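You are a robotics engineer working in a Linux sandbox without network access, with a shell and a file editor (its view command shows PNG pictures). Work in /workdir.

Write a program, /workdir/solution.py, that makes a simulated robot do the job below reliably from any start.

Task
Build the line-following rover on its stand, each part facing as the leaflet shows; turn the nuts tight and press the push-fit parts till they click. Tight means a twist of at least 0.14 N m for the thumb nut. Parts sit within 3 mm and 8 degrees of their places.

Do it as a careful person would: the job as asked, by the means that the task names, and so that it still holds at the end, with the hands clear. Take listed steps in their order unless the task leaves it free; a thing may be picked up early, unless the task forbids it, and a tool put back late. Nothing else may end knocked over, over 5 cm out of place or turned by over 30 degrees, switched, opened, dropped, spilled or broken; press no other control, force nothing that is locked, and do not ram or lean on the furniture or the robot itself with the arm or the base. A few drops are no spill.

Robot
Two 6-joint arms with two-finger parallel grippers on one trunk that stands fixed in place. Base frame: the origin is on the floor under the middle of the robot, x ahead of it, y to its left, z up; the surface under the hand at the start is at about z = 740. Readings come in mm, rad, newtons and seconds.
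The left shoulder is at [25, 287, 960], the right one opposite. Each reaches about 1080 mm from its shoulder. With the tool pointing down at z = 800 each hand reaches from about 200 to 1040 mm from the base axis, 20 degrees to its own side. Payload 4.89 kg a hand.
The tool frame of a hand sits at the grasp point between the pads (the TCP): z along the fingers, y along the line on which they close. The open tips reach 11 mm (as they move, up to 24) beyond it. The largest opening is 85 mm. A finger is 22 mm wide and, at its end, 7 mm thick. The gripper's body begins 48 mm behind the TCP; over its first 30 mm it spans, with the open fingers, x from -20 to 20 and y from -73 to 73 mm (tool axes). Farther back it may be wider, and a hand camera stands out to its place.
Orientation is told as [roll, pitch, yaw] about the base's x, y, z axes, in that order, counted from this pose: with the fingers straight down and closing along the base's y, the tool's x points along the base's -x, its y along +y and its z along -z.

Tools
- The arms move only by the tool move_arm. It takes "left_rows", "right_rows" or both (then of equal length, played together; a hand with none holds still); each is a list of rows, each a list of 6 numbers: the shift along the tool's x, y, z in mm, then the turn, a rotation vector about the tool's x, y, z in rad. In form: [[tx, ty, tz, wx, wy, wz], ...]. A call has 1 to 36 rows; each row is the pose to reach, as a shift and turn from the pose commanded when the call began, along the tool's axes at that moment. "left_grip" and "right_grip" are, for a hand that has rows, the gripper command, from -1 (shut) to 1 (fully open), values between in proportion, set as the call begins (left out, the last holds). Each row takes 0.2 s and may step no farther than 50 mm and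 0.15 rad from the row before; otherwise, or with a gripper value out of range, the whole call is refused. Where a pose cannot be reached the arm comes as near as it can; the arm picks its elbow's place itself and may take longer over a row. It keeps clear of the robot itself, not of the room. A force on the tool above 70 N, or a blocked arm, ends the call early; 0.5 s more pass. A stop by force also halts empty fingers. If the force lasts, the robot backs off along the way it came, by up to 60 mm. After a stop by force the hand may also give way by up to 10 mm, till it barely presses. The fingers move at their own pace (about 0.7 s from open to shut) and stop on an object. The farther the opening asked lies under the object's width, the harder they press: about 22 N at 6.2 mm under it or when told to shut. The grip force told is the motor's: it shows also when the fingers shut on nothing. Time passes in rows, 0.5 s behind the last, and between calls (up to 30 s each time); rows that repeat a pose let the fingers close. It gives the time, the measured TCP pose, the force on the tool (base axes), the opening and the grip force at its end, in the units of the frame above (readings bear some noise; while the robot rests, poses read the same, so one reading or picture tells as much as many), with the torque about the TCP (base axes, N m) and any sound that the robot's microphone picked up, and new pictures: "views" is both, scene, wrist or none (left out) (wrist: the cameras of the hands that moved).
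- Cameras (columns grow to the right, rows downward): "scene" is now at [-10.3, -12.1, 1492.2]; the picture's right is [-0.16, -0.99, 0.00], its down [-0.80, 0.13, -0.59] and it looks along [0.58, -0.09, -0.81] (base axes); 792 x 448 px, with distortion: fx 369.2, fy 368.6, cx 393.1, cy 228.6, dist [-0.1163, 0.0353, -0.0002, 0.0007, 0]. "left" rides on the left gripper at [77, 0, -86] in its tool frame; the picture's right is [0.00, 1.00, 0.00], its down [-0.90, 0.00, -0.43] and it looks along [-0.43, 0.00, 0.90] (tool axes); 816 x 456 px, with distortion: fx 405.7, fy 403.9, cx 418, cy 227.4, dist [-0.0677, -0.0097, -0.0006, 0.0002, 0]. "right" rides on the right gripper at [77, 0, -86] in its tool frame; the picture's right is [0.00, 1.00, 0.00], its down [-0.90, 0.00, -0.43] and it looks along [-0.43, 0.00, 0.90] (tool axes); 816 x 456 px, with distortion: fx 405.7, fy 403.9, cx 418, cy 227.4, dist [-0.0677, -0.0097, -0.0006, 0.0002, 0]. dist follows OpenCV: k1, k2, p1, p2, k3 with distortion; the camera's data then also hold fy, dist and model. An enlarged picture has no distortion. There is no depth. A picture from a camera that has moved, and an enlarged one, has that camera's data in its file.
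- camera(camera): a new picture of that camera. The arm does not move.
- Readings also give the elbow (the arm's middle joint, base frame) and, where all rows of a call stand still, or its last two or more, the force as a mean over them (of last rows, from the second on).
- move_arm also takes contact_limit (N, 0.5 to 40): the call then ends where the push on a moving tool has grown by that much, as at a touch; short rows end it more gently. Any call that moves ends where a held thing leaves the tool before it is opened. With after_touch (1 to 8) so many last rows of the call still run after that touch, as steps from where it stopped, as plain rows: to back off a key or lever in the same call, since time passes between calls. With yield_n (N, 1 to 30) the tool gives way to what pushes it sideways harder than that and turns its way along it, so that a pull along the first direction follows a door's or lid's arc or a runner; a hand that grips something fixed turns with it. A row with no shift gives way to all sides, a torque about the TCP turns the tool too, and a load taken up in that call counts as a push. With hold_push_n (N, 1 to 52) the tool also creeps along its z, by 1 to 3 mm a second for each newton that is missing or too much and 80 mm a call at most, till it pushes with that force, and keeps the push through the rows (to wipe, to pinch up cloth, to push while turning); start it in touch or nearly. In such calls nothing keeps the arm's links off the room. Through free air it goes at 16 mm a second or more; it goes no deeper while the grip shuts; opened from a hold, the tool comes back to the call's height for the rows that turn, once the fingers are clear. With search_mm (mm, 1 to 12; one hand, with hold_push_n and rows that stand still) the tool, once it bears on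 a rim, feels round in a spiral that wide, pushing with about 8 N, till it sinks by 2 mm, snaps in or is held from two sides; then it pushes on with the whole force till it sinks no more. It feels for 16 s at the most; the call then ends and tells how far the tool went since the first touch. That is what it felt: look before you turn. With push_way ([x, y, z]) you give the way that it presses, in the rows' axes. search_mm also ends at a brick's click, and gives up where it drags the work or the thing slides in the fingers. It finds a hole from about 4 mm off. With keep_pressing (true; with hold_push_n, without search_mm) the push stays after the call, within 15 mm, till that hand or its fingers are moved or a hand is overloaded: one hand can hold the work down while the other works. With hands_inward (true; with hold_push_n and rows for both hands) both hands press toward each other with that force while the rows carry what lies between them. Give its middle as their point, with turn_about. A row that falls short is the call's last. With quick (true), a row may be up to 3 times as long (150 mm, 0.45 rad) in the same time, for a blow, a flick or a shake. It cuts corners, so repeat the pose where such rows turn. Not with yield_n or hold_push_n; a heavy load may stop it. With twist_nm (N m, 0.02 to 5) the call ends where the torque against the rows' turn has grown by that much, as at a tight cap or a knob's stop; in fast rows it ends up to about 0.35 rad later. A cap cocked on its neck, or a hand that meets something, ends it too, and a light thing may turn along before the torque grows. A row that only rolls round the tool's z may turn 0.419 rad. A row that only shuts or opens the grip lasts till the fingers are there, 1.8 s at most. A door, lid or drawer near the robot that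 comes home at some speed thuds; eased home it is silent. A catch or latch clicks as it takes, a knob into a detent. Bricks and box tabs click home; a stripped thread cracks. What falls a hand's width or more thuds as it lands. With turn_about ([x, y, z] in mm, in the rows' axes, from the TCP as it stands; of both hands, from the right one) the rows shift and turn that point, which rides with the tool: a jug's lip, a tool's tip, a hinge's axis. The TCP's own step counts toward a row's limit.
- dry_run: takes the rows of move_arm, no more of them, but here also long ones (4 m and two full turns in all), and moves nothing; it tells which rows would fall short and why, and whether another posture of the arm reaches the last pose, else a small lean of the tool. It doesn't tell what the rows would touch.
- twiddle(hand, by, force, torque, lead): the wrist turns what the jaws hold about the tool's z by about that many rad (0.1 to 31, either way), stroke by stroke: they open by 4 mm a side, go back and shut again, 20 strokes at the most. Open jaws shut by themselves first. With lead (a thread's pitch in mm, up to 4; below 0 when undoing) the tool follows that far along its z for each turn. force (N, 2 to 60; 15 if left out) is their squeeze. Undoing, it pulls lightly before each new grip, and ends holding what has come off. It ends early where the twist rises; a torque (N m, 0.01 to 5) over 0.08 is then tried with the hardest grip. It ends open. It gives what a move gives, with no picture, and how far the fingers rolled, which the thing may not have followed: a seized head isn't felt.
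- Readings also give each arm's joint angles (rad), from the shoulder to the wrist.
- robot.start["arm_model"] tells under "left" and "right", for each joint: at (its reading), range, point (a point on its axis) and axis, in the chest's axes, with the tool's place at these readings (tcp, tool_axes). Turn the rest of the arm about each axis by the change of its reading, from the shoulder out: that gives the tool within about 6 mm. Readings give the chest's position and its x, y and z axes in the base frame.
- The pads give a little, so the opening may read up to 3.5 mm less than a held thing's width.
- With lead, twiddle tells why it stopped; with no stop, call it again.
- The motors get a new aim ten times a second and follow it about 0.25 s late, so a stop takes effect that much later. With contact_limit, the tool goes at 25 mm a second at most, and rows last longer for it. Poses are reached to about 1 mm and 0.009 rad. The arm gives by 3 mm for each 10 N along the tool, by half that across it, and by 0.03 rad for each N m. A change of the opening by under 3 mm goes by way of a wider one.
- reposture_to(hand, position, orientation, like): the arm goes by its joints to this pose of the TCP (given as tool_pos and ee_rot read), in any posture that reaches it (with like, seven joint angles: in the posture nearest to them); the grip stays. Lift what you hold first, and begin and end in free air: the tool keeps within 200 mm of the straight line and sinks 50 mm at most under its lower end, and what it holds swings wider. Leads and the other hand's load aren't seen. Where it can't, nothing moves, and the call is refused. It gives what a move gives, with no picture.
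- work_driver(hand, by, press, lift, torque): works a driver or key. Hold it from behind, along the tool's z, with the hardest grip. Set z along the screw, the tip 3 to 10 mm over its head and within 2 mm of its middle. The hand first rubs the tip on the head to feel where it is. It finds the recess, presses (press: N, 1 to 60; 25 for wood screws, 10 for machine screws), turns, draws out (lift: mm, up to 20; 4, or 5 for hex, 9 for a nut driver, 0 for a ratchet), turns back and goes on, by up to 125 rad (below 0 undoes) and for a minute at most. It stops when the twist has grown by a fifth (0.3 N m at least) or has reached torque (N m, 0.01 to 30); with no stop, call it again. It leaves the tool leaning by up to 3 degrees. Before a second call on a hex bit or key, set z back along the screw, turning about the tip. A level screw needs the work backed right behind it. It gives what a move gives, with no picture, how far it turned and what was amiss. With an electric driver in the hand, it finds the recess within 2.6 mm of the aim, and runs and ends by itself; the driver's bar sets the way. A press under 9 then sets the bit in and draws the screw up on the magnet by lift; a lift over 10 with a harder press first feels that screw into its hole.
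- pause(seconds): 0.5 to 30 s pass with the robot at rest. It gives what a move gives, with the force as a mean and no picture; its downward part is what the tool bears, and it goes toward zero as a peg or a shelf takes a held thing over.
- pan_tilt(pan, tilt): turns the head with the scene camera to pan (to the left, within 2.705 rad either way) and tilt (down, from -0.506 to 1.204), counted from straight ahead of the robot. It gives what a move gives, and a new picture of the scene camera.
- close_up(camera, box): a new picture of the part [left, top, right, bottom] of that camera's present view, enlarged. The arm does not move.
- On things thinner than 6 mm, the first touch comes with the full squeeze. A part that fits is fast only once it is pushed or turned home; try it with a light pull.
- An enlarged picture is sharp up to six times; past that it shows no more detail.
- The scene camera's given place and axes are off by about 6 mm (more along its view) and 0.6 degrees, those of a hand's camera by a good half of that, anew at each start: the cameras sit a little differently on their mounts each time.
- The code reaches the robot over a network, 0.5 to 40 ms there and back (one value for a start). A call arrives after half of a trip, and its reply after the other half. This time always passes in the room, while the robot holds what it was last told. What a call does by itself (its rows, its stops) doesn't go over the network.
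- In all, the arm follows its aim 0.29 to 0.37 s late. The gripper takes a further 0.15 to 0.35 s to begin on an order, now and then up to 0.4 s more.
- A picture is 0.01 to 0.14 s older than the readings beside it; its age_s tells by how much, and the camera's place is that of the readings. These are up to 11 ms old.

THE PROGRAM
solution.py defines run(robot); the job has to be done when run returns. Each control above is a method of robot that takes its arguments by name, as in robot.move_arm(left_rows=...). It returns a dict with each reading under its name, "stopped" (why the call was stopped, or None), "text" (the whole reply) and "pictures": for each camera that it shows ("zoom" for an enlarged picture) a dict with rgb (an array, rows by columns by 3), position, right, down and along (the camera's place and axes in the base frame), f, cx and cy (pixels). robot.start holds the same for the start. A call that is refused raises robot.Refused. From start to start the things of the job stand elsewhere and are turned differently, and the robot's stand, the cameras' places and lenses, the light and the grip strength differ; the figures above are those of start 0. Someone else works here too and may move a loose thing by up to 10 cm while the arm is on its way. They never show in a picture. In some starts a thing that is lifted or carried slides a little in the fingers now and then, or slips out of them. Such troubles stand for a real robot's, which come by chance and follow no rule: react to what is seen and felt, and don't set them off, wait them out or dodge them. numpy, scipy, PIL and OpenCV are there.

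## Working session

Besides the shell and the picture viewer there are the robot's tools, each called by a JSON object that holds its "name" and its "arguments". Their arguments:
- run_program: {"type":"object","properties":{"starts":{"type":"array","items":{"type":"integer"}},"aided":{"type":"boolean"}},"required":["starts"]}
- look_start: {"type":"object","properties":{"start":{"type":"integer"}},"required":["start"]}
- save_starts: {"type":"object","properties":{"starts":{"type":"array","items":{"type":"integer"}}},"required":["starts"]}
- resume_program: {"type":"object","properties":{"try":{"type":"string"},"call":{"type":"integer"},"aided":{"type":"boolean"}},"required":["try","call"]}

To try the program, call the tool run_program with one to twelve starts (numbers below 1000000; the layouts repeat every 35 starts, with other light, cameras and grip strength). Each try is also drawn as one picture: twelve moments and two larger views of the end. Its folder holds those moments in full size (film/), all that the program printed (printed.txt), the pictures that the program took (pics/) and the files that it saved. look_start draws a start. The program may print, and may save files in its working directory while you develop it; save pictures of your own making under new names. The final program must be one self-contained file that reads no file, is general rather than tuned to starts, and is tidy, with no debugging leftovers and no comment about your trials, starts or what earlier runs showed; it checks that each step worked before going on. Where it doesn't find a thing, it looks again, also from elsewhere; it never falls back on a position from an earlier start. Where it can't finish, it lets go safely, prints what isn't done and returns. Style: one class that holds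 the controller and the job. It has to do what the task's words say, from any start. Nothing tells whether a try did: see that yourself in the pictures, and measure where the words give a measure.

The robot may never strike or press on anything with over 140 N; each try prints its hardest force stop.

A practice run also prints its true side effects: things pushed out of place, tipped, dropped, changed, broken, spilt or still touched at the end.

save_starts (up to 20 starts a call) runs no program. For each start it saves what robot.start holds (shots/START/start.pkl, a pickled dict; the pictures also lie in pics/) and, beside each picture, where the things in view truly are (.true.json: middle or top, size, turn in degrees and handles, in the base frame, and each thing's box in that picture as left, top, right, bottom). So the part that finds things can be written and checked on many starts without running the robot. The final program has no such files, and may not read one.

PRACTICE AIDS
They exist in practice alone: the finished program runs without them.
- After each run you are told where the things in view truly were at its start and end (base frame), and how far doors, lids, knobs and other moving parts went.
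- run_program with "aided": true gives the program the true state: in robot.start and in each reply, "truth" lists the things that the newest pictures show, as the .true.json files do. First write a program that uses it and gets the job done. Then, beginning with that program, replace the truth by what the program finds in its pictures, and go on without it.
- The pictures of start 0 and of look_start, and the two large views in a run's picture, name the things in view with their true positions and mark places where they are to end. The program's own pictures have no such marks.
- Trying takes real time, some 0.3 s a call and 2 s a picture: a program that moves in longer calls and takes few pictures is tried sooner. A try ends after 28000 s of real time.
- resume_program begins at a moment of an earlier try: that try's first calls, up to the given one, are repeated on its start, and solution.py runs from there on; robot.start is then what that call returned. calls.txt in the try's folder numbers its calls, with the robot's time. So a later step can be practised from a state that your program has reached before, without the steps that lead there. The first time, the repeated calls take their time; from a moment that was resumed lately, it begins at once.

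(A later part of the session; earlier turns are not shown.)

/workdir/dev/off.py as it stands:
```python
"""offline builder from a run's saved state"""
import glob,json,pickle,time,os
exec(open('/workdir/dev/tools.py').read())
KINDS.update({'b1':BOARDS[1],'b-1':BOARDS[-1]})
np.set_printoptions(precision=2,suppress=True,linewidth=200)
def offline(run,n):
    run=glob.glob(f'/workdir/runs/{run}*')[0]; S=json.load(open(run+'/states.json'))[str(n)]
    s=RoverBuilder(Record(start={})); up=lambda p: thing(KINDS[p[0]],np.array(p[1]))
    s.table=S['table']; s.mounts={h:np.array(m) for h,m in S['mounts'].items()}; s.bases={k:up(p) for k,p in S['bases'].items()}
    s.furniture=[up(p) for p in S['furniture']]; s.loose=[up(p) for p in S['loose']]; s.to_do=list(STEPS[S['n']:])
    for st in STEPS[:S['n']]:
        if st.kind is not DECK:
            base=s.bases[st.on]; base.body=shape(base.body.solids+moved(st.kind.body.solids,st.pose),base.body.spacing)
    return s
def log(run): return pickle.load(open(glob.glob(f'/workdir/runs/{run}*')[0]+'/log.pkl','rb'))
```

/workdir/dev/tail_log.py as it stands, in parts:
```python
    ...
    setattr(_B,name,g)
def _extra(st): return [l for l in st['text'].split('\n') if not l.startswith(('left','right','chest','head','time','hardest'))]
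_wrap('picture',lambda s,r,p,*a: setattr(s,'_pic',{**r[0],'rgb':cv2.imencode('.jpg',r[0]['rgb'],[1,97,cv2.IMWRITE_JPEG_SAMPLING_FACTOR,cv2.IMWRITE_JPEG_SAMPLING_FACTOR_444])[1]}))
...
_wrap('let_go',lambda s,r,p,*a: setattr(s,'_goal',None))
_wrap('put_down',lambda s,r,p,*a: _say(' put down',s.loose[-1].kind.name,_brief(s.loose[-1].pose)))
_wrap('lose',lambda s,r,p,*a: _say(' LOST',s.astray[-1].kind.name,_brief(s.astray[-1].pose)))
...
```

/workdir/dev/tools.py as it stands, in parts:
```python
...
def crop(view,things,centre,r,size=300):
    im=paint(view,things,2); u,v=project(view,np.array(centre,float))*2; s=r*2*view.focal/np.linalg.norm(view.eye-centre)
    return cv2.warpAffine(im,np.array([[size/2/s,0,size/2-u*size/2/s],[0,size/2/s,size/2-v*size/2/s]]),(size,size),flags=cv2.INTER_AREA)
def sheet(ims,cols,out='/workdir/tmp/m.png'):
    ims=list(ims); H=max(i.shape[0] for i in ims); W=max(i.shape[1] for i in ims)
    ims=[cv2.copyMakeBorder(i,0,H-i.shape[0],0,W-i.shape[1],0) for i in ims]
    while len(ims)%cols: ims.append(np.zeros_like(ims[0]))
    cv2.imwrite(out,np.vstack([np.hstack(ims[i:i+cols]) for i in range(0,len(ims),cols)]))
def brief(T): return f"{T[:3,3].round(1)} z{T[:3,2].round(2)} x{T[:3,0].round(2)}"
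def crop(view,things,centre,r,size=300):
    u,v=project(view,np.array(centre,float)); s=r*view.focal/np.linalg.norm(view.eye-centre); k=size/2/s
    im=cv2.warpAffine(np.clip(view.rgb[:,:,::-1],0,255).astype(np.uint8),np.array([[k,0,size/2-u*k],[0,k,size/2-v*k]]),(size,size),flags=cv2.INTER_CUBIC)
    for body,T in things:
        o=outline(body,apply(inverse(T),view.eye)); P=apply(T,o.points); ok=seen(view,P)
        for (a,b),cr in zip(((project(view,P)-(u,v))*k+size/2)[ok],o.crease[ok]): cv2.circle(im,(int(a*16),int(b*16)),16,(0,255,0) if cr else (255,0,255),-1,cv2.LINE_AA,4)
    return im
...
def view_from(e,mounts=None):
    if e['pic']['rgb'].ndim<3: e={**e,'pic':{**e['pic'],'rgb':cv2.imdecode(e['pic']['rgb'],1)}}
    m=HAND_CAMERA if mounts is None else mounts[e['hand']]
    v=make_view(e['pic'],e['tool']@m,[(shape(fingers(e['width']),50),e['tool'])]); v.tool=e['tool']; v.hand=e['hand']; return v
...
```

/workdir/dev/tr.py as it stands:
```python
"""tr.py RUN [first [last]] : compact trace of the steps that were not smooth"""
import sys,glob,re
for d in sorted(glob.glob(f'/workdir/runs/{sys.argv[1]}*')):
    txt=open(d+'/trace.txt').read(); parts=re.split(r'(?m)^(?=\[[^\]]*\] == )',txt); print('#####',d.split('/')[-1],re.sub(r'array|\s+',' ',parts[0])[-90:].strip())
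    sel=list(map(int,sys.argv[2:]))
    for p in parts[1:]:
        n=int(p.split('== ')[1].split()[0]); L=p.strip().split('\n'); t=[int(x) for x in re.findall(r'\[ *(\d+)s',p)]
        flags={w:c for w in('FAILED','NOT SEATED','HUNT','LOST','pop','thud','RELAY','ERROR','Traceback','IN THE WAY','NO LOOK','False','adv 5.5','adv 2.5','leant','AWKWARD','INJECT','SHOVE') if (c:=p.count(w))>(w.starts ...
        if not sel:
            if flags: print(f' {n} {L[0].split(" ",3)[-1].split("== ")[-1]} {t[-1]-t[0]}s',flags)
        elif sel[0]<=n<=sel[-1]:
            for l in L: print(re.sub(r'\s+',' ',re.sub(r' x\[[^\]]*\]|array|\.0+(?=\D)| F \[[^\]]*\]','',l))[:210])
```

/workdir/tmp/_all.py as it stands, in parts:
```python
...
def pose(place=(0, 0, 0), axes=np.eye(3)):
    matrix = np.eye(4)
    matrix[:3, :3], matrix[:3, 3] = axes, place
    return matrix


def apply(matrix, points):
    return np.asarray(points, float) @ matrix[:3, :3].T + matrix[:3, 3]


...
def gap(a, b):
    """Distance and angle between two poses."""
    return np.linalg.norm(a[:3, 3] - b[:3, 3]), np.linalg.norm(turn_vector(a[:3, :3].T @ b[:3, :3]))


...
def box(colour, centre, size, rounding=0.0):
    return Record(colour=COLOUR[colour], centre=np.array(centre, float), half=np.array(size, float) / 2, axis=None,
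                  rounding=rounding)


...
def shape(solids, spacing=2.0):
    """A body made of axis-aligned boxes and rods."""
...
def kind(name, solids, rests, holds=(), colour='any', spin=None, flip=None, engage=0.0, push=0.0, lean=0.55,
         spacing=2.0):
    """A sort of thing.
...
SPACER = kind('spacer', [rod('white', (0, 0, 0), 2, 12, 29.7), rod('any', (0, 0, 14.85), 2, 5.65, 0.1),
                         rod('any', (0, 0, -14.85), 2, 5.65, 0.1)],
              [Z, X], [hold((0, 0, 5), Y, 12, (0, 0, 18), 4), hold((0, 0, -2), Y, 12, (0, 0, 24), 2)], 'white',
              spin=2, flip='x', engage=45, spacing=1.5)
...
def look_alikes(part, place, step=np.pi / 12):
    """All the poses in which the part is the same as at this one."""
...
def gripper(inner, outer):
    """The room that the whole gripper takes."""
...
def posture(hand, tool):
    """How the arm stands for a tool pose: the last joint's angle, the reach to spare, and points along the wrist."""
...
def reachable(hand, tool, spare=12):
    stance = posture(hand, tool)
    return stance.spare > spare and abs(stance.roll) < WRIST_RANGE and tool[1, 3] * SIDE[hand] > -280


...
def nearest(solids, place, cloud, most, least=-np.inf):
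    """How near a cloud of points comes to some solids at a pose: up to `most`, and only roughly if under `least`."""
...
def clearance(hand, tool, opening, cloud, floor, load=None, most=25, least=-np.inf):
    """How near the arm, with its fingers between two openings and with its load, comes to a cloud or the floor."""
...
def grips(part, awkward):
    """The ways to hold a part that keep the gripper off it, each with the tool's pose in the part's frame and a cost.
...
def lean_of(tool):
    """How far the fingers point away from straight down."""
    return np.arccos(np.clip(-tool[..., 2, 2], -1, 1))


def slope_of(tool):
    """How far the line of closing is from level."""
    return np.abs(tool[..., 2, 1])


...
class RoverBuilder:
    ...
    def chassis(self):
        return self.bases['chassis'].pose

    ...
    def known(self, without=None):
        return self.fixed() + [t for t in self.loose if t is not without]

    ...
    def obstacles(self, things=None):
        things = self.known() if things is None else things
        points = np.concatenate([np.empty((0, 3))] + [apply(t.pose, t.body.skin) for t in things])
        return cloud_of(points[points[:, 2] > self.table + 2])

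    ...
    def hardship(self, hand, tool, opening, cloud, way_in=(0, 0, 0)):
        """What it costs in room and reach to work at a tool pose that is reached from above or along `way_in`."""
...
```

```bash
cd /workdir && sed -i "s/'time','hardest'))\]/'time','hardest','stops so far'))]/; s/s.loose\[-1\].kind.name,_brief(s.loose\[-1\].pose)))$/*[(t.kind.name,_brief(t.pose)) for t in s.loose[-1:]]))/" dev/tail_log.py && sed -i "s/for l in L: print/for l in [l for l in L if not l.endswith(\"the hardest at 70 N']\")]: print/" dev/tr.py && python dev/tr.py 026_start0 14 14 | cut -c1-200 | head -22;  python dev/tr.py 026_start0 18 18 | cut -c1-200 | tail -4; grep -n -B3 "passed its limit" runs/026_start12/trace.txt | cut -c1-250; python dev/tr.py 026_start15 8 8 | cut -c1-180 | head -24
```

```text
##### 026_start0 18, -0.13, -0.05, -0.14, 0.09, 0.04]))] missing {} weak [('thumb nut', np.float64(0.32))]
[2185s c871] == 14 thumb nut
[2194s c876] locate thumb nut True [ 413.7 -287.7 746.2] z[0.01 0.01 1. ] moved [1.28 0.23] views [171, 172] share 0.59 TRUE thumb nut d[141 -69 8] tilt 0
[2196s c876] plan right w 21 open 34 cost 1.4 take z [-0.01 -0.01 -1. ] goal [532. -53.6 841. ] z[ 0. -0. -1.] spare 63
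[2205s c886] . {} d [ 414.5 -286.7 775.9] w 0.2 ['stopped in row 1 (right hand): the held thing left the tool; the commanded pose is now the measured one']
[2207s c888] TAKE FAILED w 33.8 False view 173
[2218s c893] locate thumb nut True [ 416. -309.3 746.3] z[ 0.02 -0.02 1. ] moved [21.64 0.04] views [174, 175] share 0.65 TRUE thumb nut d[140 -48 8] tilt 0
[2222s c893] plan right w 21 open 34 cost 1.4 take z [-0.02 0.02 -1. ] goal [532. -53.6 841. ] z[ 0. -0. -1.] spare 57
[2231s c900] TAKE FAILED w 33.9 False view 176
[2245s c905] locate thumb nut True [ 414.6 -303.7 745.9] z[0.01 0.01 1. ] moved [5.73 0.03] views [177, 178] share 0.61 TRUE thumb nut d[142 -53 8] tilt 0
[2250s c905] plan right w 21 open 34 cost 1.4 take z [-0.01 -0.01 -1. ] goal [532. -53.6 841. ] z[ 0. -0. -1.] spare 58
[2258s c912] . {} d [ 414.3 -302.9 776.8] w 0.1 ['stops so far: 1, the hardest at 70 N', 'stopped in row 1 (right hand): the force on the tool passed its limit at 70 N (the readings are from after the
[2260s c914] TAKE FAILED w 34 False view 179
[2270s c919] locate thumb nut True [ 420.2 -309.6 746.1] z[-0. -0.02 1. ] moved [8.13 0.03] views [180, 181] share 0.63 TRUE thumb nut d[141 -47 8] tilt 0
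[2273s c919] plan right w 21 open 34 cost 0.5 take z [ 0. 0.02 -1. ] goal [532. -53.6 839.5] z[ 0. -0. -1.] spare 56
[2286s c929] take w 20.5 [-0.34 0. 0.12 -0.12 0.37 -0.3 ] view 182
[2294s c932] INJECT thumb nut [532.2 -54. 831.7] z[0. 0. 1.] rel [-53. -44. 59.]
[2296s c934] TRAVEL FAILED right [532. -53. 858.6] z[ 0. -0.01 -1. ] from [532.5 -53.4 888.9] z[-0. -0.01 -1. ]
[2297s c935] LOST thumb nut [532.5 -54. 861.9] z[-0. 0. 1.]
[2351s c942] HUNT thumb nut [532.5 -53.98 861.87] missing 0 [('[ 369.9 -181. 750.2] z[0.23 0.97 0.01]', np.float64(0.33), 'TRUE line sensor d[132 146 32] tilt 0')]
[2375s c949] locate thumb nut False [ 358.3 -181.8 750.2] z[ 0.92 -0. 0.4 ] moved [11.64 1.35] views [186, 187, 188] share -0.33 TRUE line sensor d[144 147 32] tilt 0
[2489s c992] HUNT thumb nut [ 358.31 -181.76 750.2 ] missing 0 [('[549.4 -92.9 747.2] z[-0.24 -0.22 0.94]', np.float64(0.65), 'TRUE long spacer d[-17 40 40] tilt 0')]
[3553s c1387] LOST sonar [534.2 -8.5 880.4] z[ 0. -0.01 1. ]
[3924s c1462] HUNT sonar [534.24 -8.51 880.37] missing 1 []
[4245s c1539] HUNT sonar [534.15 -8.68 830.99] missing 1 []
[4245s c1539] STEP FAILED
243-[2749s c1022]  plan NONE
244-[2749s c1022]  plan NONE
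245-[2757s c1022]  RELAY  right w 21 open 34 cost 1.4 take z [-0.08 -0.85 -0.52] goal [ 623.9 -172.4  777. ] z[-0.   -0.5  -0.87] x[ 0.    0.87 -0.5 ] spare 77
246:[2770s c1025]    . {} d [544.4 -90.4 788.6] F [-0.3, -0.6, -0.7] w 34.3 ['stops so far: 1, the hardest at 70 N', 'stopped in row 2 (right hand): the force on the tool passed its limit at 70 N (the readings are from after the stop); the commande']
##### 026_start15 -0.79, 1.42, -1.06, -0.07, 0.4 , -0.1 ]))] missing {} weak [('spacer', np.float64(0.31))]
[1609s c537] == 8 spacer
[1632s c544] locate spacer True [833.8 74.4 745.2] z[-0.99 -0.17 0. ] moved [4.94 0.13] views [121, 122] share 0.71 TRUE long spacer d[0 1 1] tilt 90
[1640s c544] plan NONE
[1646s c544] plan NONE
[1668s c544] RELAY NONE
[1879s c544] RELAY NONE
[1896s c544] RELAY left w 12 open 25 cost 0 take z [-0. -0. -1.] goal [669.7 98.2 777. ] z[ 0. -0. -1.] spare 64
[1912s c544] RELAY left w 12 open 25 cost 0 take z [-0. -0. -1.] goal [669.7 98.2 777. ] z[ 0. 0. -1.] spare 60
[1927s c544] RELAY left w 12 open 25 cost 0 take z [-0. -0. -1.] goal [669.7 98.2 777. ] z[ 0. 0. -1.] spare 59
[1945s c544] RELAY NONE
[1959s c544] RELAY left w 12 open 25 cost 0 take z [-0. -0. -1.] goal [669.7 98.2 777. ] z[ 0. 0. -1.] spare 68
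[1985s c544] RELAY NONE
[2001s c544] RELAY NONE
[2001s c544] SHOVE spacer (([1., 0., 0.]), 15, 'left', '[809.8 83.8 774.7] z[-0. -0.39 -0.92]')
[2027s c554] locate spacer True [833.9 74.6 745.6] z[-0.99 -0.17 0. ] moved [16.7 0. ] views [123, 124] share 0.7 TRUE long spacer d[0 0 0] tilt 90
[2028s c554] plan NONE
[2028s c554] plan NONE
[2037s c554] RELAY NONE
[2202s c554] RELAY NONE
[2215s c554] RELAY left w 12 open 25 cost 0 take z [-0. -0. -1.] goal [669.7 98.2 777. ] z[ 0. -0. -1.] spare 63
[2223s c554] RELAY left w 12 open 25 cost 0 take z [-0. -0. -1.] goal [669.7 98.2 777. ] z[ 0. -0. -1.] spare 60
[2235s c554] RELAY NONE
[2246s c554] RELAY left w 12 open 25 cost 0 take z [-0. -0. -1.] goal [669.7 98.2 777. ] z[ 0. -0. -1.] spare 58
```

```bash
cd /workdir && cat > tmp/v1.py <<'E'
exec(open('/workdir/dev/off.py').read())
ims=[]
D=log('026_start0'); s=offline('026_start0',18); L=D['log']
for i in (290,291,292):
    v=view_from(L[i],s.mounts); ims.append(crop(v,[],apply(s.chassis,(-30,0,20)),130,450))
for i in (174,176,177,179,180):
    v=view_from(L[i],s.mounts); ims.append(crop(v,[],np.array([414,-303,746.]),40,450))
sheet(ims,4)
E
python tmp/v1.py
```

```text
(no output)
```

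View /workdir/tmp/m.png

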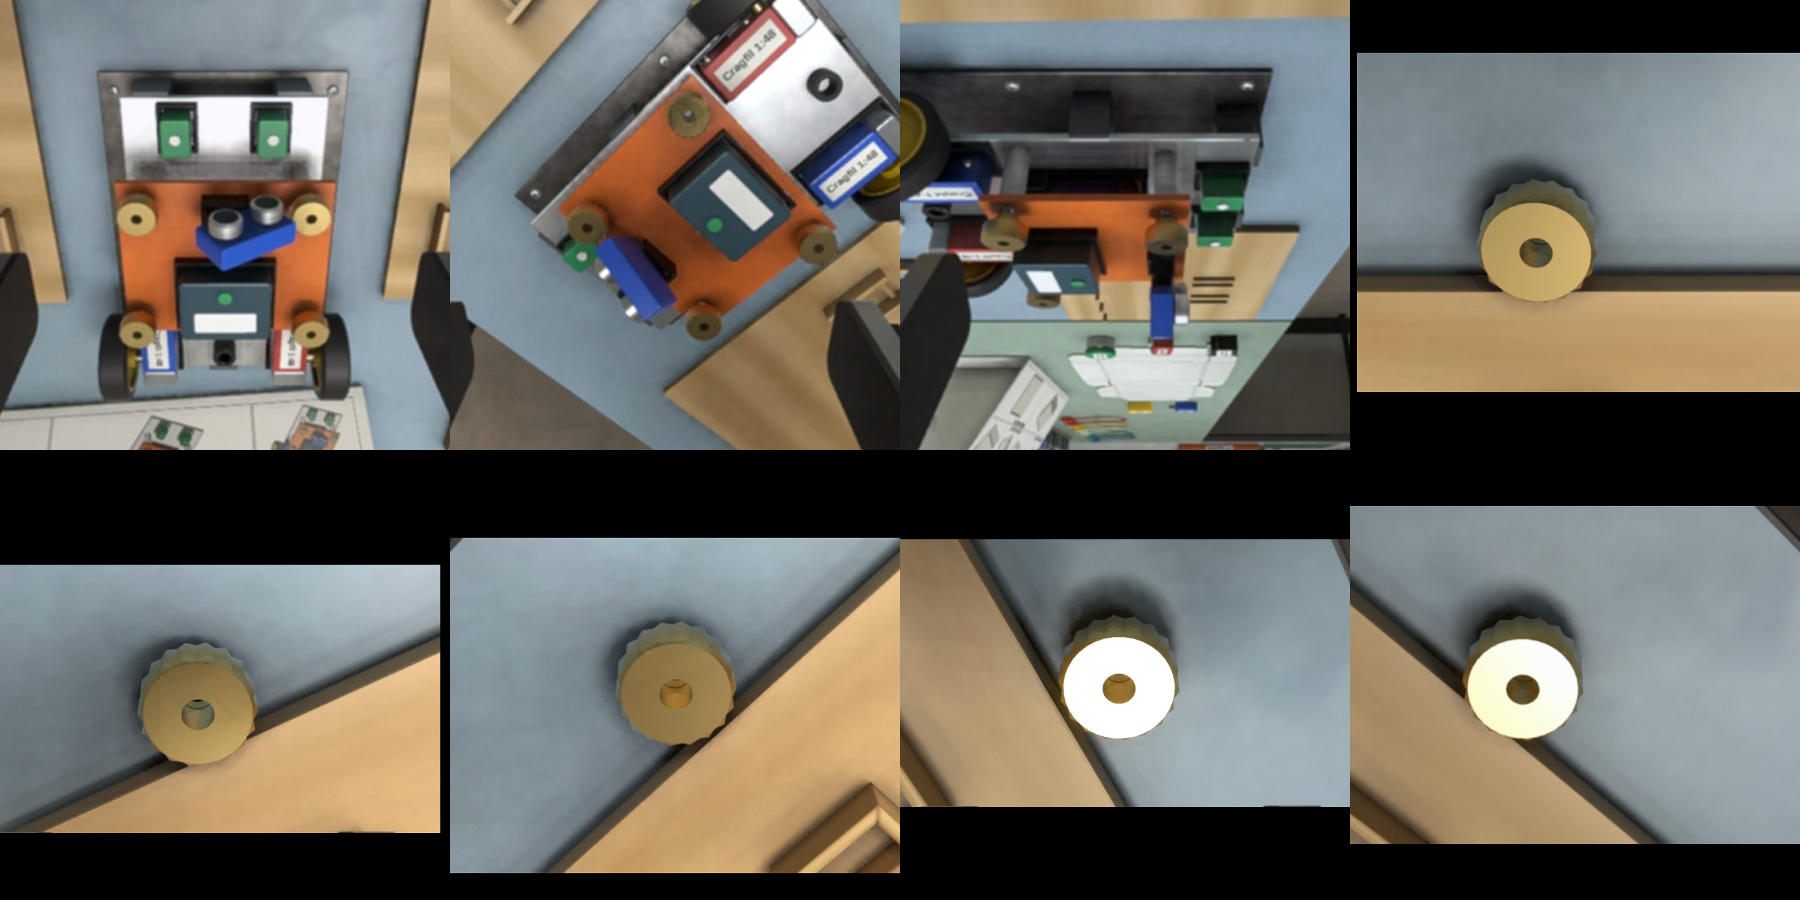

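```bash
cd /workdir && sed -n 236,252p runs/026_start12/trace.txt | cut -c1-220; python dev/tr.py 026_start15 8 8 | cut -c1-180 | tail -22 | grep -v "RELAY left w 12 open 25 cost 0 take z \[-0. -0. -1.\] goal \[669"; cat > tmp/v1.py <<'E'
exec(open('/workdir/dev/off.py').read())
ims=[]
D=log('026_start15'); s=offline('026_start15',8); L=D['log']; print(brief(s.chassis),[(t.kind.name,brief(t.pose)) for t in s.furniture[:1]])
for i in (121,122,123,124):
    v=view_from(L[i],s.mounts); ims.append(crop(v,[(t.body,t.pose) for t in s.known()],np.array([833.8,74.4,745.2]),60,450))
D=log('026_start12'); L=D['log']
i0=max(i for i,e in enumerate(L) if e['call']<=1022); s=offline('026_start12',L[i0]['step']); print(L[i0]['step'],brief(s.chassis),[(t.kind.name,t.pose[:3,3].round()) for t in s.loose])
for i in (i0-4,i0-1,i0,i0+1):
    v=view_from(L[i],s.mounts); ims.append(crop(v,[(t.body,t.pose) for t in s.known()],L[i]['point'],L[i]['radius']*1.3,450))
sheet(ims,4)
E
python tmp/v1.py
```

```text
[2704s c998]  plan  right w 21 open 34 cost 0.0 take z [-0.02  0.02 -1.  ] goal [656.7  41.3 838.3] z[-0.  0. -1.] x[-0.49  0.87  0.  ] spare 105
[2711s c1003]  take w 20.7 [ 0.16  0.    0.06 -0.02  0.08  0.29] view 213
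[2716s c1006]   INJECT thumb nut [ 557.1 -121.3  832.2] z[ 0.01 -0.02  1.  ] x[-0.89  0.46  0.01] rel [ -77. -212.   59.]
[2718s c1008]   TRAVEL FAILED right [656.7  41.1 857.3] z[-0.  0. -1.] x[-0.5   0.87  0.  ] from [ 556.4 -121.9  888. ] z[-0.01  0.02 -1.  ] x[-0.89  0.46  0.01]
[2719s c1009]  LOST thumb nut [ 556.1 -121.4  862.5] z[ 0.01 -0.02  1.  ] x[-0.89  0.46  0.01]
[2733s c1017]  HUNT thumb nut [ 556.13 -121.41  862.53] missing 0 [('[ 542.  -137.5  754.2] z[-0.02  0.01 -1.  ] x[-1.    0.01  0.02]', np.float64(0.55), 'TRUE thumb nut d[0 0 0] tilt 180')]
[2749s c1022]  locate thumb nut True [ 542.1 -137.9  753.6] z[ 0.    0.02 -1.  ] x[-0.94  0.35  0.01] moved [0.68 0.03] views [217, 218] share 0.62 TRUE thumb nut d[0 0 0] tilt 180
[2749s c1022]  plan NONE
[2749s c1022]  plan NONE
[2757s c1022]  RELAY  right w 21 open 34 cost 1.4 take z [-0.08 -0.85 -0.52] goal [ 623.9 -172.4  777. ] z[-0.   -0.5  -0.87] x[ 0.    0.87 -0.5 ] spare 77
[2770s c1025]    . {} d [544.4 -90.4 788.6] F [-0.3, -0.6, -0.7] w 34.3 ['stops so far: 1, the hardest at 70 N', 'stopped in row 2 (right hand): the force on the tool passed its limit at 70 N (the readings are from after
[2773s c1026]    . {} d [548.8 -44.  816.9] F [-0.6, -0.1, -0.7] w 34.3 ['stops so far: 1, the hardest at 70 N']
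[2773s c1026]  TAKE FAILED w 34.3 False view 219
[2775s c1027]    . {} d [ 529.9 -149.6  867.8] F [0.1, -0.1, -0.2] w 85.2 ['stops so far: 1, the hardest at 70 N']
[2780s c1030]    . {} d [ 560.2 -138.7  865.4] F [0.3, -0.2, -0.4] w 85.3 ['stops so far: 1, the hardest at 70 N']
[2790s c1034]    . {} d [541.7   1.9 872.3] F [0.2, 0.3, -0.3] w 84.9 ['stops so far: 1, the hardest at 70 N']
[2798s c1036]    . {} d [ 541.4 -121.1  865.6] F [0.0, 0.1, 0.8] w 84.9 ['stops so far: 1, the hardest at 70 N']
[2308s c554] SHOVE spacer (([0.92, 0.38, 0. ]), 15, 'left', '[810.4 64.8 772.9] z[ 0. 0. -1.]')
[2338s c564] locate spacer True [846.2 80. 745.7] z[-0.98 -0.19 -0.02] moved [4.06 0.03] views [125, 126] share 0.67 TRUE long spacer d[0 0 0] tilt 90
[2340s c564] plan NONE
[2342s c564] plan NONE
[2353s c564] RELAY left w 12 open 25 cost 0 take z [ 0.02 0. -1. ] goal [669.7 98.2 777. ] z[ 0. 0. -1.] spare 71
[2365s c572] take w 11.4 [-0.39 0. -0.14 0.11 -0.24 -0.24] view 127
[2372s c575] . {'contact_limit': 3} d [669.4 98.5 773.8] w 11.4 ['touch']
[2374s c577] put down spacer [664.7 98.5 753.6] z[ 1. -0. 0.]
[2382s c582] locate spacer True [664.6 98.2 753.3] z[-1. 0. 0.03] moved [0.45 0.03] views [128, 129] share 0.86 TRUE long spacer d[0 0 1] tilt 90
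[2386s c582] plan NONE
[2388s c582] plan NONE
[2396s c582] RELAY right w 12 open 25 cost 1.2 take z [ 0.69 -0. -0.72] goal [ 678.4 -206.1 787.2] z[-0.5 -0.5 -0.71] spare 124
[2411s c592] take w 11.4 [-0.04 0. 0.01 0.02 0.03 0.2 ] view 130
[2419s c596] . {'contact_limit': 3} d [ 678. -206.3 784.7] w 11.9 ['touch']
[2421s c598] put down spacer [ 664.3 -219.9 763.3] z[-0. 0. -1.]
[2432s c603] locate spacer True [ 665.3 -218.3 762.6] z[0. 0.01 1. ] moved [2.06 0.01] views [131, 132] share 0.71 TRUE long spacer d[0 0 0] tilt 180
[2442s c603] plan right w 12 open 25 cost 0 take z [-0. -0.01 -1. ] goal [681.5 -16.1 812.4] z[-0. -0. -1.] spare 288
[2452s c613] take w 11.2 [-0.09 0. -0.12 0.12 0.3 -0.01] view 133
[2459s c616] aim held [-0.5 -0.08 -0.19 0.19 -0.67 -0. ] base [ 0.07 -0.01 0.31 -0.2 -0.08 0.06] view 134
[2468s c626] adv 5.5 [ 0.5 -0.4 47.2] 42.9:-0!touch 43.1:-0 42:-0 42:-0 41:-0 [ 0.3 -0.1 41. ] w 11.2
[2488s c640] adv 8 [ 0.3 -0.1 41. ] 1.2:-0!touch 0.2:-0 0.2:-0 -0.4:-0!touch -0.4:2 -0.5:4 -0.5:4 -0.5:7(-3,-0,-0) -0.5:7(-2,-1,0) -0.5:9(-1,1,-0) -0.5:4(-0,2,-0) -0.5:3(1,2,-0) -0
[2493s c644] seated view 135 [-0.22 -0.39 -0.17 1.48 0.11 0. ] share 0.17 owed 0 base [ 0.41 -0.31 -0.18 -0.33 -0.02 0.19]
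[734.7 -59.8 772. ] z[0. 0. 1.] x[ 1.  0. -0.] [('leaflet', '[1010.9 -205.6  867. ] z[ 0.52 -0.09  0.85] x[ 0.85 -0.05 -0.53]')]
16 [633.9  90.7 772.7] z[ 0. -0.  1.] x[ 1.   -0.01 -0.  ] [('controller', array([ 498., -343.,  749.])), ('sonar', array([442., -53., 766.])), ('thumb nut', array([ 456., -283.,  747.])), ('mast', array([703., -80., 754.]))]
```

View /workdir/tmp/m.png

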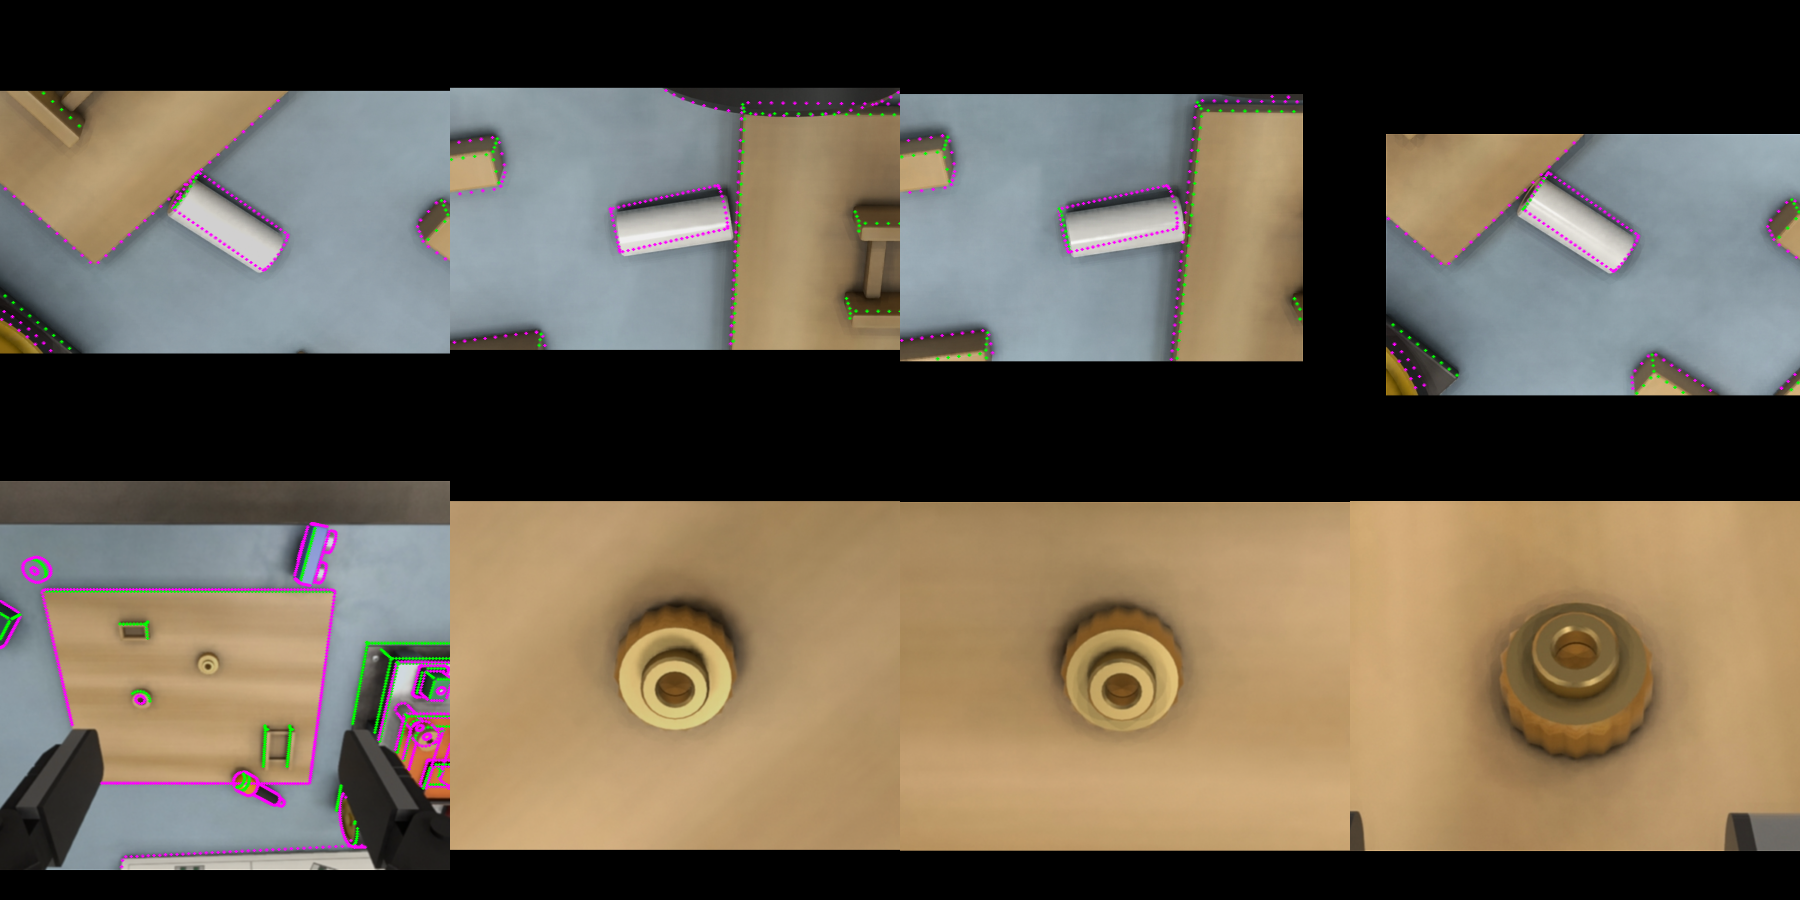

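```bash
cd /workdir && cat > tmp/v2.py <<'E'
exec(open('/workdir/dev/off.py').read())
D=log('026_start12'); L=D['log']; s=offline('026_start12',16); T=L[219]['tool']; print(brief(T))
cloud=s.obstacles()
for back in (0,10,23,35,55):
    t=T@pose(back*Z); print(back,t[:3,3].round(),[round(nearest([x],t,cloud,60),1) for x in gripper(34,34)],(cloud.query(posture('right',t).joints)[0]).round())
for n,t in D['truth']:
    if 1020<n<1032 and n%2==0 and any(k in t['name'] for k in('motor','deck')): print(n,t['name'],t.get('centre'),t.get('tilt'))
s=offline('026_start15',8); D=log('026_start15'); L=D['log']
P=[n for e in L for n in e.get('notes',[]) if n[0]=='locate' and n[3]==[123,124]][0][2]; print(brief(P))
part=min((t for t in s.loose if t.kind is SPACER),key=lambda t:gap(t.pose,P)[0]); part.pose=P
cloud=s.obstacles(s.known(part)); G=grips(SPACER,False); out=[]
for g in G:
    for pl in look_alikes(SPACER,P):
        t=pl@g.tool
        if lean_of(t)<0.1 and slope_of(t)<0.1: out.append((round(g.cost,2),t[:3,3].round(1).tolist(),t[:3,0].round(1).tolist(),reachable('left',t),round(clearance('left',t,(12,25),cloud,s.table),1),round(s.hardship('left',t,(12,25),cloud),1)))
for o in sorted(out)[:24]: print(o)
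E
python tmp/v2.py
```

```text
[549.9 -73.5 806.7] z[-0.06 -0.81 -0.58] x[-0.07 -0.58  0.81]
0 [550. -74. 807.] [np.float64(35.6), np.float64(36.4), np.float64(42.3), np.float64(43.3), np.float64(43.4), np.float64(46.5), np.float64(36.5), np.float64(20.9), 60, np.float64(1.8), np.float64(46.9)] [208. 199. 209.]
10 [549. -82. 801.] [np.float64(29.8), np.float64(30.6), np.float64(36.5), np.float64(37.5), np.float64(39.8), np.float64(41.9), np.float64(29.9), np.float64(20.9), 60, np.float64(1.8), np.float64(40.4)] [205. 194. 203.]
23 [548. -92. 793.] [np.float64(22.4), np.float64(23.1), np.float64(29.0), np.float64(29.9), np.float64(37.6), np.float64(34.8), np.float64(21.8), np.float64(20.9), 60, np.float64(2.9), np.float64(33.0)] [202. 188. 195.]
35 [ 548. -102.  786.] [np.float64(15.5), np.float64(16.2), np.float64(22.0), np.float64(23.0), np.float64(30.6), np.float64(28.8), np.float64(18.5), np.float64(20.9), 60, np.float64(8.9), np.float64(26.1)] [200. 183. 188.]
55 [ 546. -118.  775.] [np.float64(3.9), np.float64(4.5), np.float64(10.6), np.float64(11.5), np.float64(19.1), np.float64(20.2), np.float64(17.8), np.float64(20.9), 60, np.float64(23.3), np.float64(17.3)] [198. 177. 178.]
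1022 top deck [619.0, 91.0, 810.0] 0
1022 gear motor [701.0, 134.0, 783.0] 0
1022 gear motor [701.0, 48.0, 783.0] 0
1024 top deck [619.0, 91.0, 810.0] 0
1024 gear motor [701.0, 134.0, 783.0] 0
1024 gear motor [701.0, 48.0, 783.0] 0
1026 top deck [621.0, 90.0, 810.0] 0
1026 gear motor [702.0, 134.0, 783.0] 0
1026 gear motor [703.0, 48.0, 783.0] 0
1028 top deck [621.0, 90.0, 810.0] 0
1028 gear motor [702.0, 134.0, 783.0] 0
1028 gear motor [703.0, 48.0, 783.0] 0
1030 top deck [621.0, 90.0, 810.0] 0
1030 gear motor [702.0, 134.0, 783.0] 0
1030 gear motor [703.0, 48.0, 783.0] 0
[833.9  74.6 745.6] z[-0.99 -0.17  0.  ] x[0. 0. 1.]
(0.0, [829.1, 73.7, 766.0], [-1.0, -0.2, 0.0], np.True_, np.float64(-10.9), inf)
(0.0, [829.1, 73.7, 766.0], [-1.0, -0.2, 0.0], np.True_, np.float64(-10.9), inf)
(0.0, [829.1, 73.7, 766.0], [1.0, 0.2, -0.0], np.True_, np.float64(-10.9), inf)
(0.0, [829.1, 73.7, 766.0], [1.0, 0.2, -0.0], np.True_, np.float64(-10.9), inf)
(0.0, [838.9, 75.4, 766.0], [-1.0, -0.2, 0.0], np.True_, np.float64(-6.3), inf)
(0.0, [838.9, 75.4, 766.0], [-1.0, -0.2, 0.0], np.True_, np.float64(-6.3), inf)
(0.0, [838.9, 75.4, 766.0], [1.0, 0.2, -0.0], np.True_, np.float64(-6.3), inf)
(0.0, [838.9, 75.4, 766.0], [1.0, 0.2, -0.0], np.True_, np.float64(-6.3), inf)
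(np.float64(0.97), [829.1, 73.7, 767.5], [-1.0, -0.2, 0.0], np.True_, np.float64(-10.9), inf)
(np.float64(0.97), [829.1, 73.7, 767.5], [-1.0, -0.2, 0.0], np.True_, np.float64(-10.9), inf)
(np.float64(0.97), [829.1, 73.7, 767.5], [1.0, 0.2, -0.0], np.True_, np.float64(-10.9), inf)
(np.float64(0.97), [829.1, 73.7, 767.5], [1.0, 0.2, -0.0], np.True_, np.float64(-10.9), inf)
(np.float64(0.97), [838.9, 75.4, 767.5], [-1.0, -0.2, 0.0], np.True_, np.float64(-6.1), inf)
(np.float64(0.97), [838.9, 75.4, 767.5], [-1.0, -0.2, 0.0], np.True_, np.float64(-6.1), inf)
(np.float64(0.97), [838.9, 75.4, 767.5], [1.0, 0.2, -0.0], np.True_, np.float64(-6.1), inf)
(np.float64(0.97), [838.9, 75.4, 767.5], [1.0, 0.2, -0.0], np.True_, np.float64(-6.1), inf)
(np.float64(1.3), [832.0, 74.2, 768.0], [-1.0, -0.2, 0.0], np.True_, np.float64(-8.9), inf)
(np.float64(1.3), [832.0, 74.2, 768.0], [-1.0, -0.2, 0.0], np.True_, np.float64(-8.9), inf)
(np.float64(1.3), [832.0, 74.2, 768.0], [1.0, 0.2, -0.0], np.True_, np.float64(-8.9), inf)
(np.float64(1.3), [832.0, 74.2, 768.0], [1.0, 0.2, -0.0], np.True_, np.float64(-8.9), inf)
(np.float64(1.3), [836.0, 74.9, 768.0], [-1.0, -0.2, 0.0], np.True_, np.float64(-7.3), inf)
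(np.float64(1.3), [836.0, 74.9, 768.0], [-1.0, -0.2, 0.0], np.True_, np.float64(-7.3), inf)
(np.float64(1.3), [836.0, 74.9, 768.0], [1.0, 0.2, -0.0], np.True_, np.float64(-7.3), inf)
(np.float64(1.3), [836.0, 74.9, 768.0], [1.0, 0.2, -0.0], np.True_, np.float64(-7.3), inf)
```

```bash
cd /workdir && cat > tmp/v1.py <<'E'
exec(open('/workdir/dev/off.py').read())
ims=[]
S=shape([box('any',(0,0,-30.5),(219,150,3))]+[box('any',(x,0,-16),(16,100,26)) for x in (-88,88)]+[box('any',(0,y,-14),(20,6,30)) for y in (-62,62)],3.0)
c=[]
for run in ('026_start6','026_start0','026_start10','026_start16','026_start13'):
    D=log(run); s=offline(run,2); L=D['log']
    for i,e in enumerate(L):
        cam=e['tool']@s.mounts[e['hand']]; d=s.chassis[:3,3]-cam[:3,3]; r=np.linalg.norm(d)
        if e['radius']>=170 and np.linalg.norm(e['point']-s.chassis[:3,3])<110: c.append((-d[2]/r,np.arctan2(d[1],d[0]),run,i))
for a in (0,0.8,1.57,2.4,-0.8,-1.57):
    q=min((x for x in c if abs(x[1]-a)<0.4),default=None)
    if q:
        D=log(q[2]); s=offline(q[2],2); v=view_from(D['log'][q[3]],s.mounts); print(q)
        ims.append(crop(v,[(S,s.chassis)],apply(s.chassis,(0,0,-20)),135,620))
sheet(ims,3)
E
python tmp/v1.py
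```

```text
(np.float64(0.48881907212412445), np.float64(-0.18512810668118768), '026_start0', 240)
(np.float64(0.43170433558987736), np.float64(0.5678562618947073), '026_start10', 306)
(np.float64(0.3820297200409674), np.float64(1.6243668708274006), '026_start6', 276)
(np.float64(0.44966887458434973), np.float64(2.1244042783578716), '026_start0', 185)
(np.float64(0.37575811514999113), np.float64(-0.7783167745449087), '026_start6', 358)
(np.float64(0.365649290597588), np.float64(-1.725796909663459), '026_start16', 35)
```

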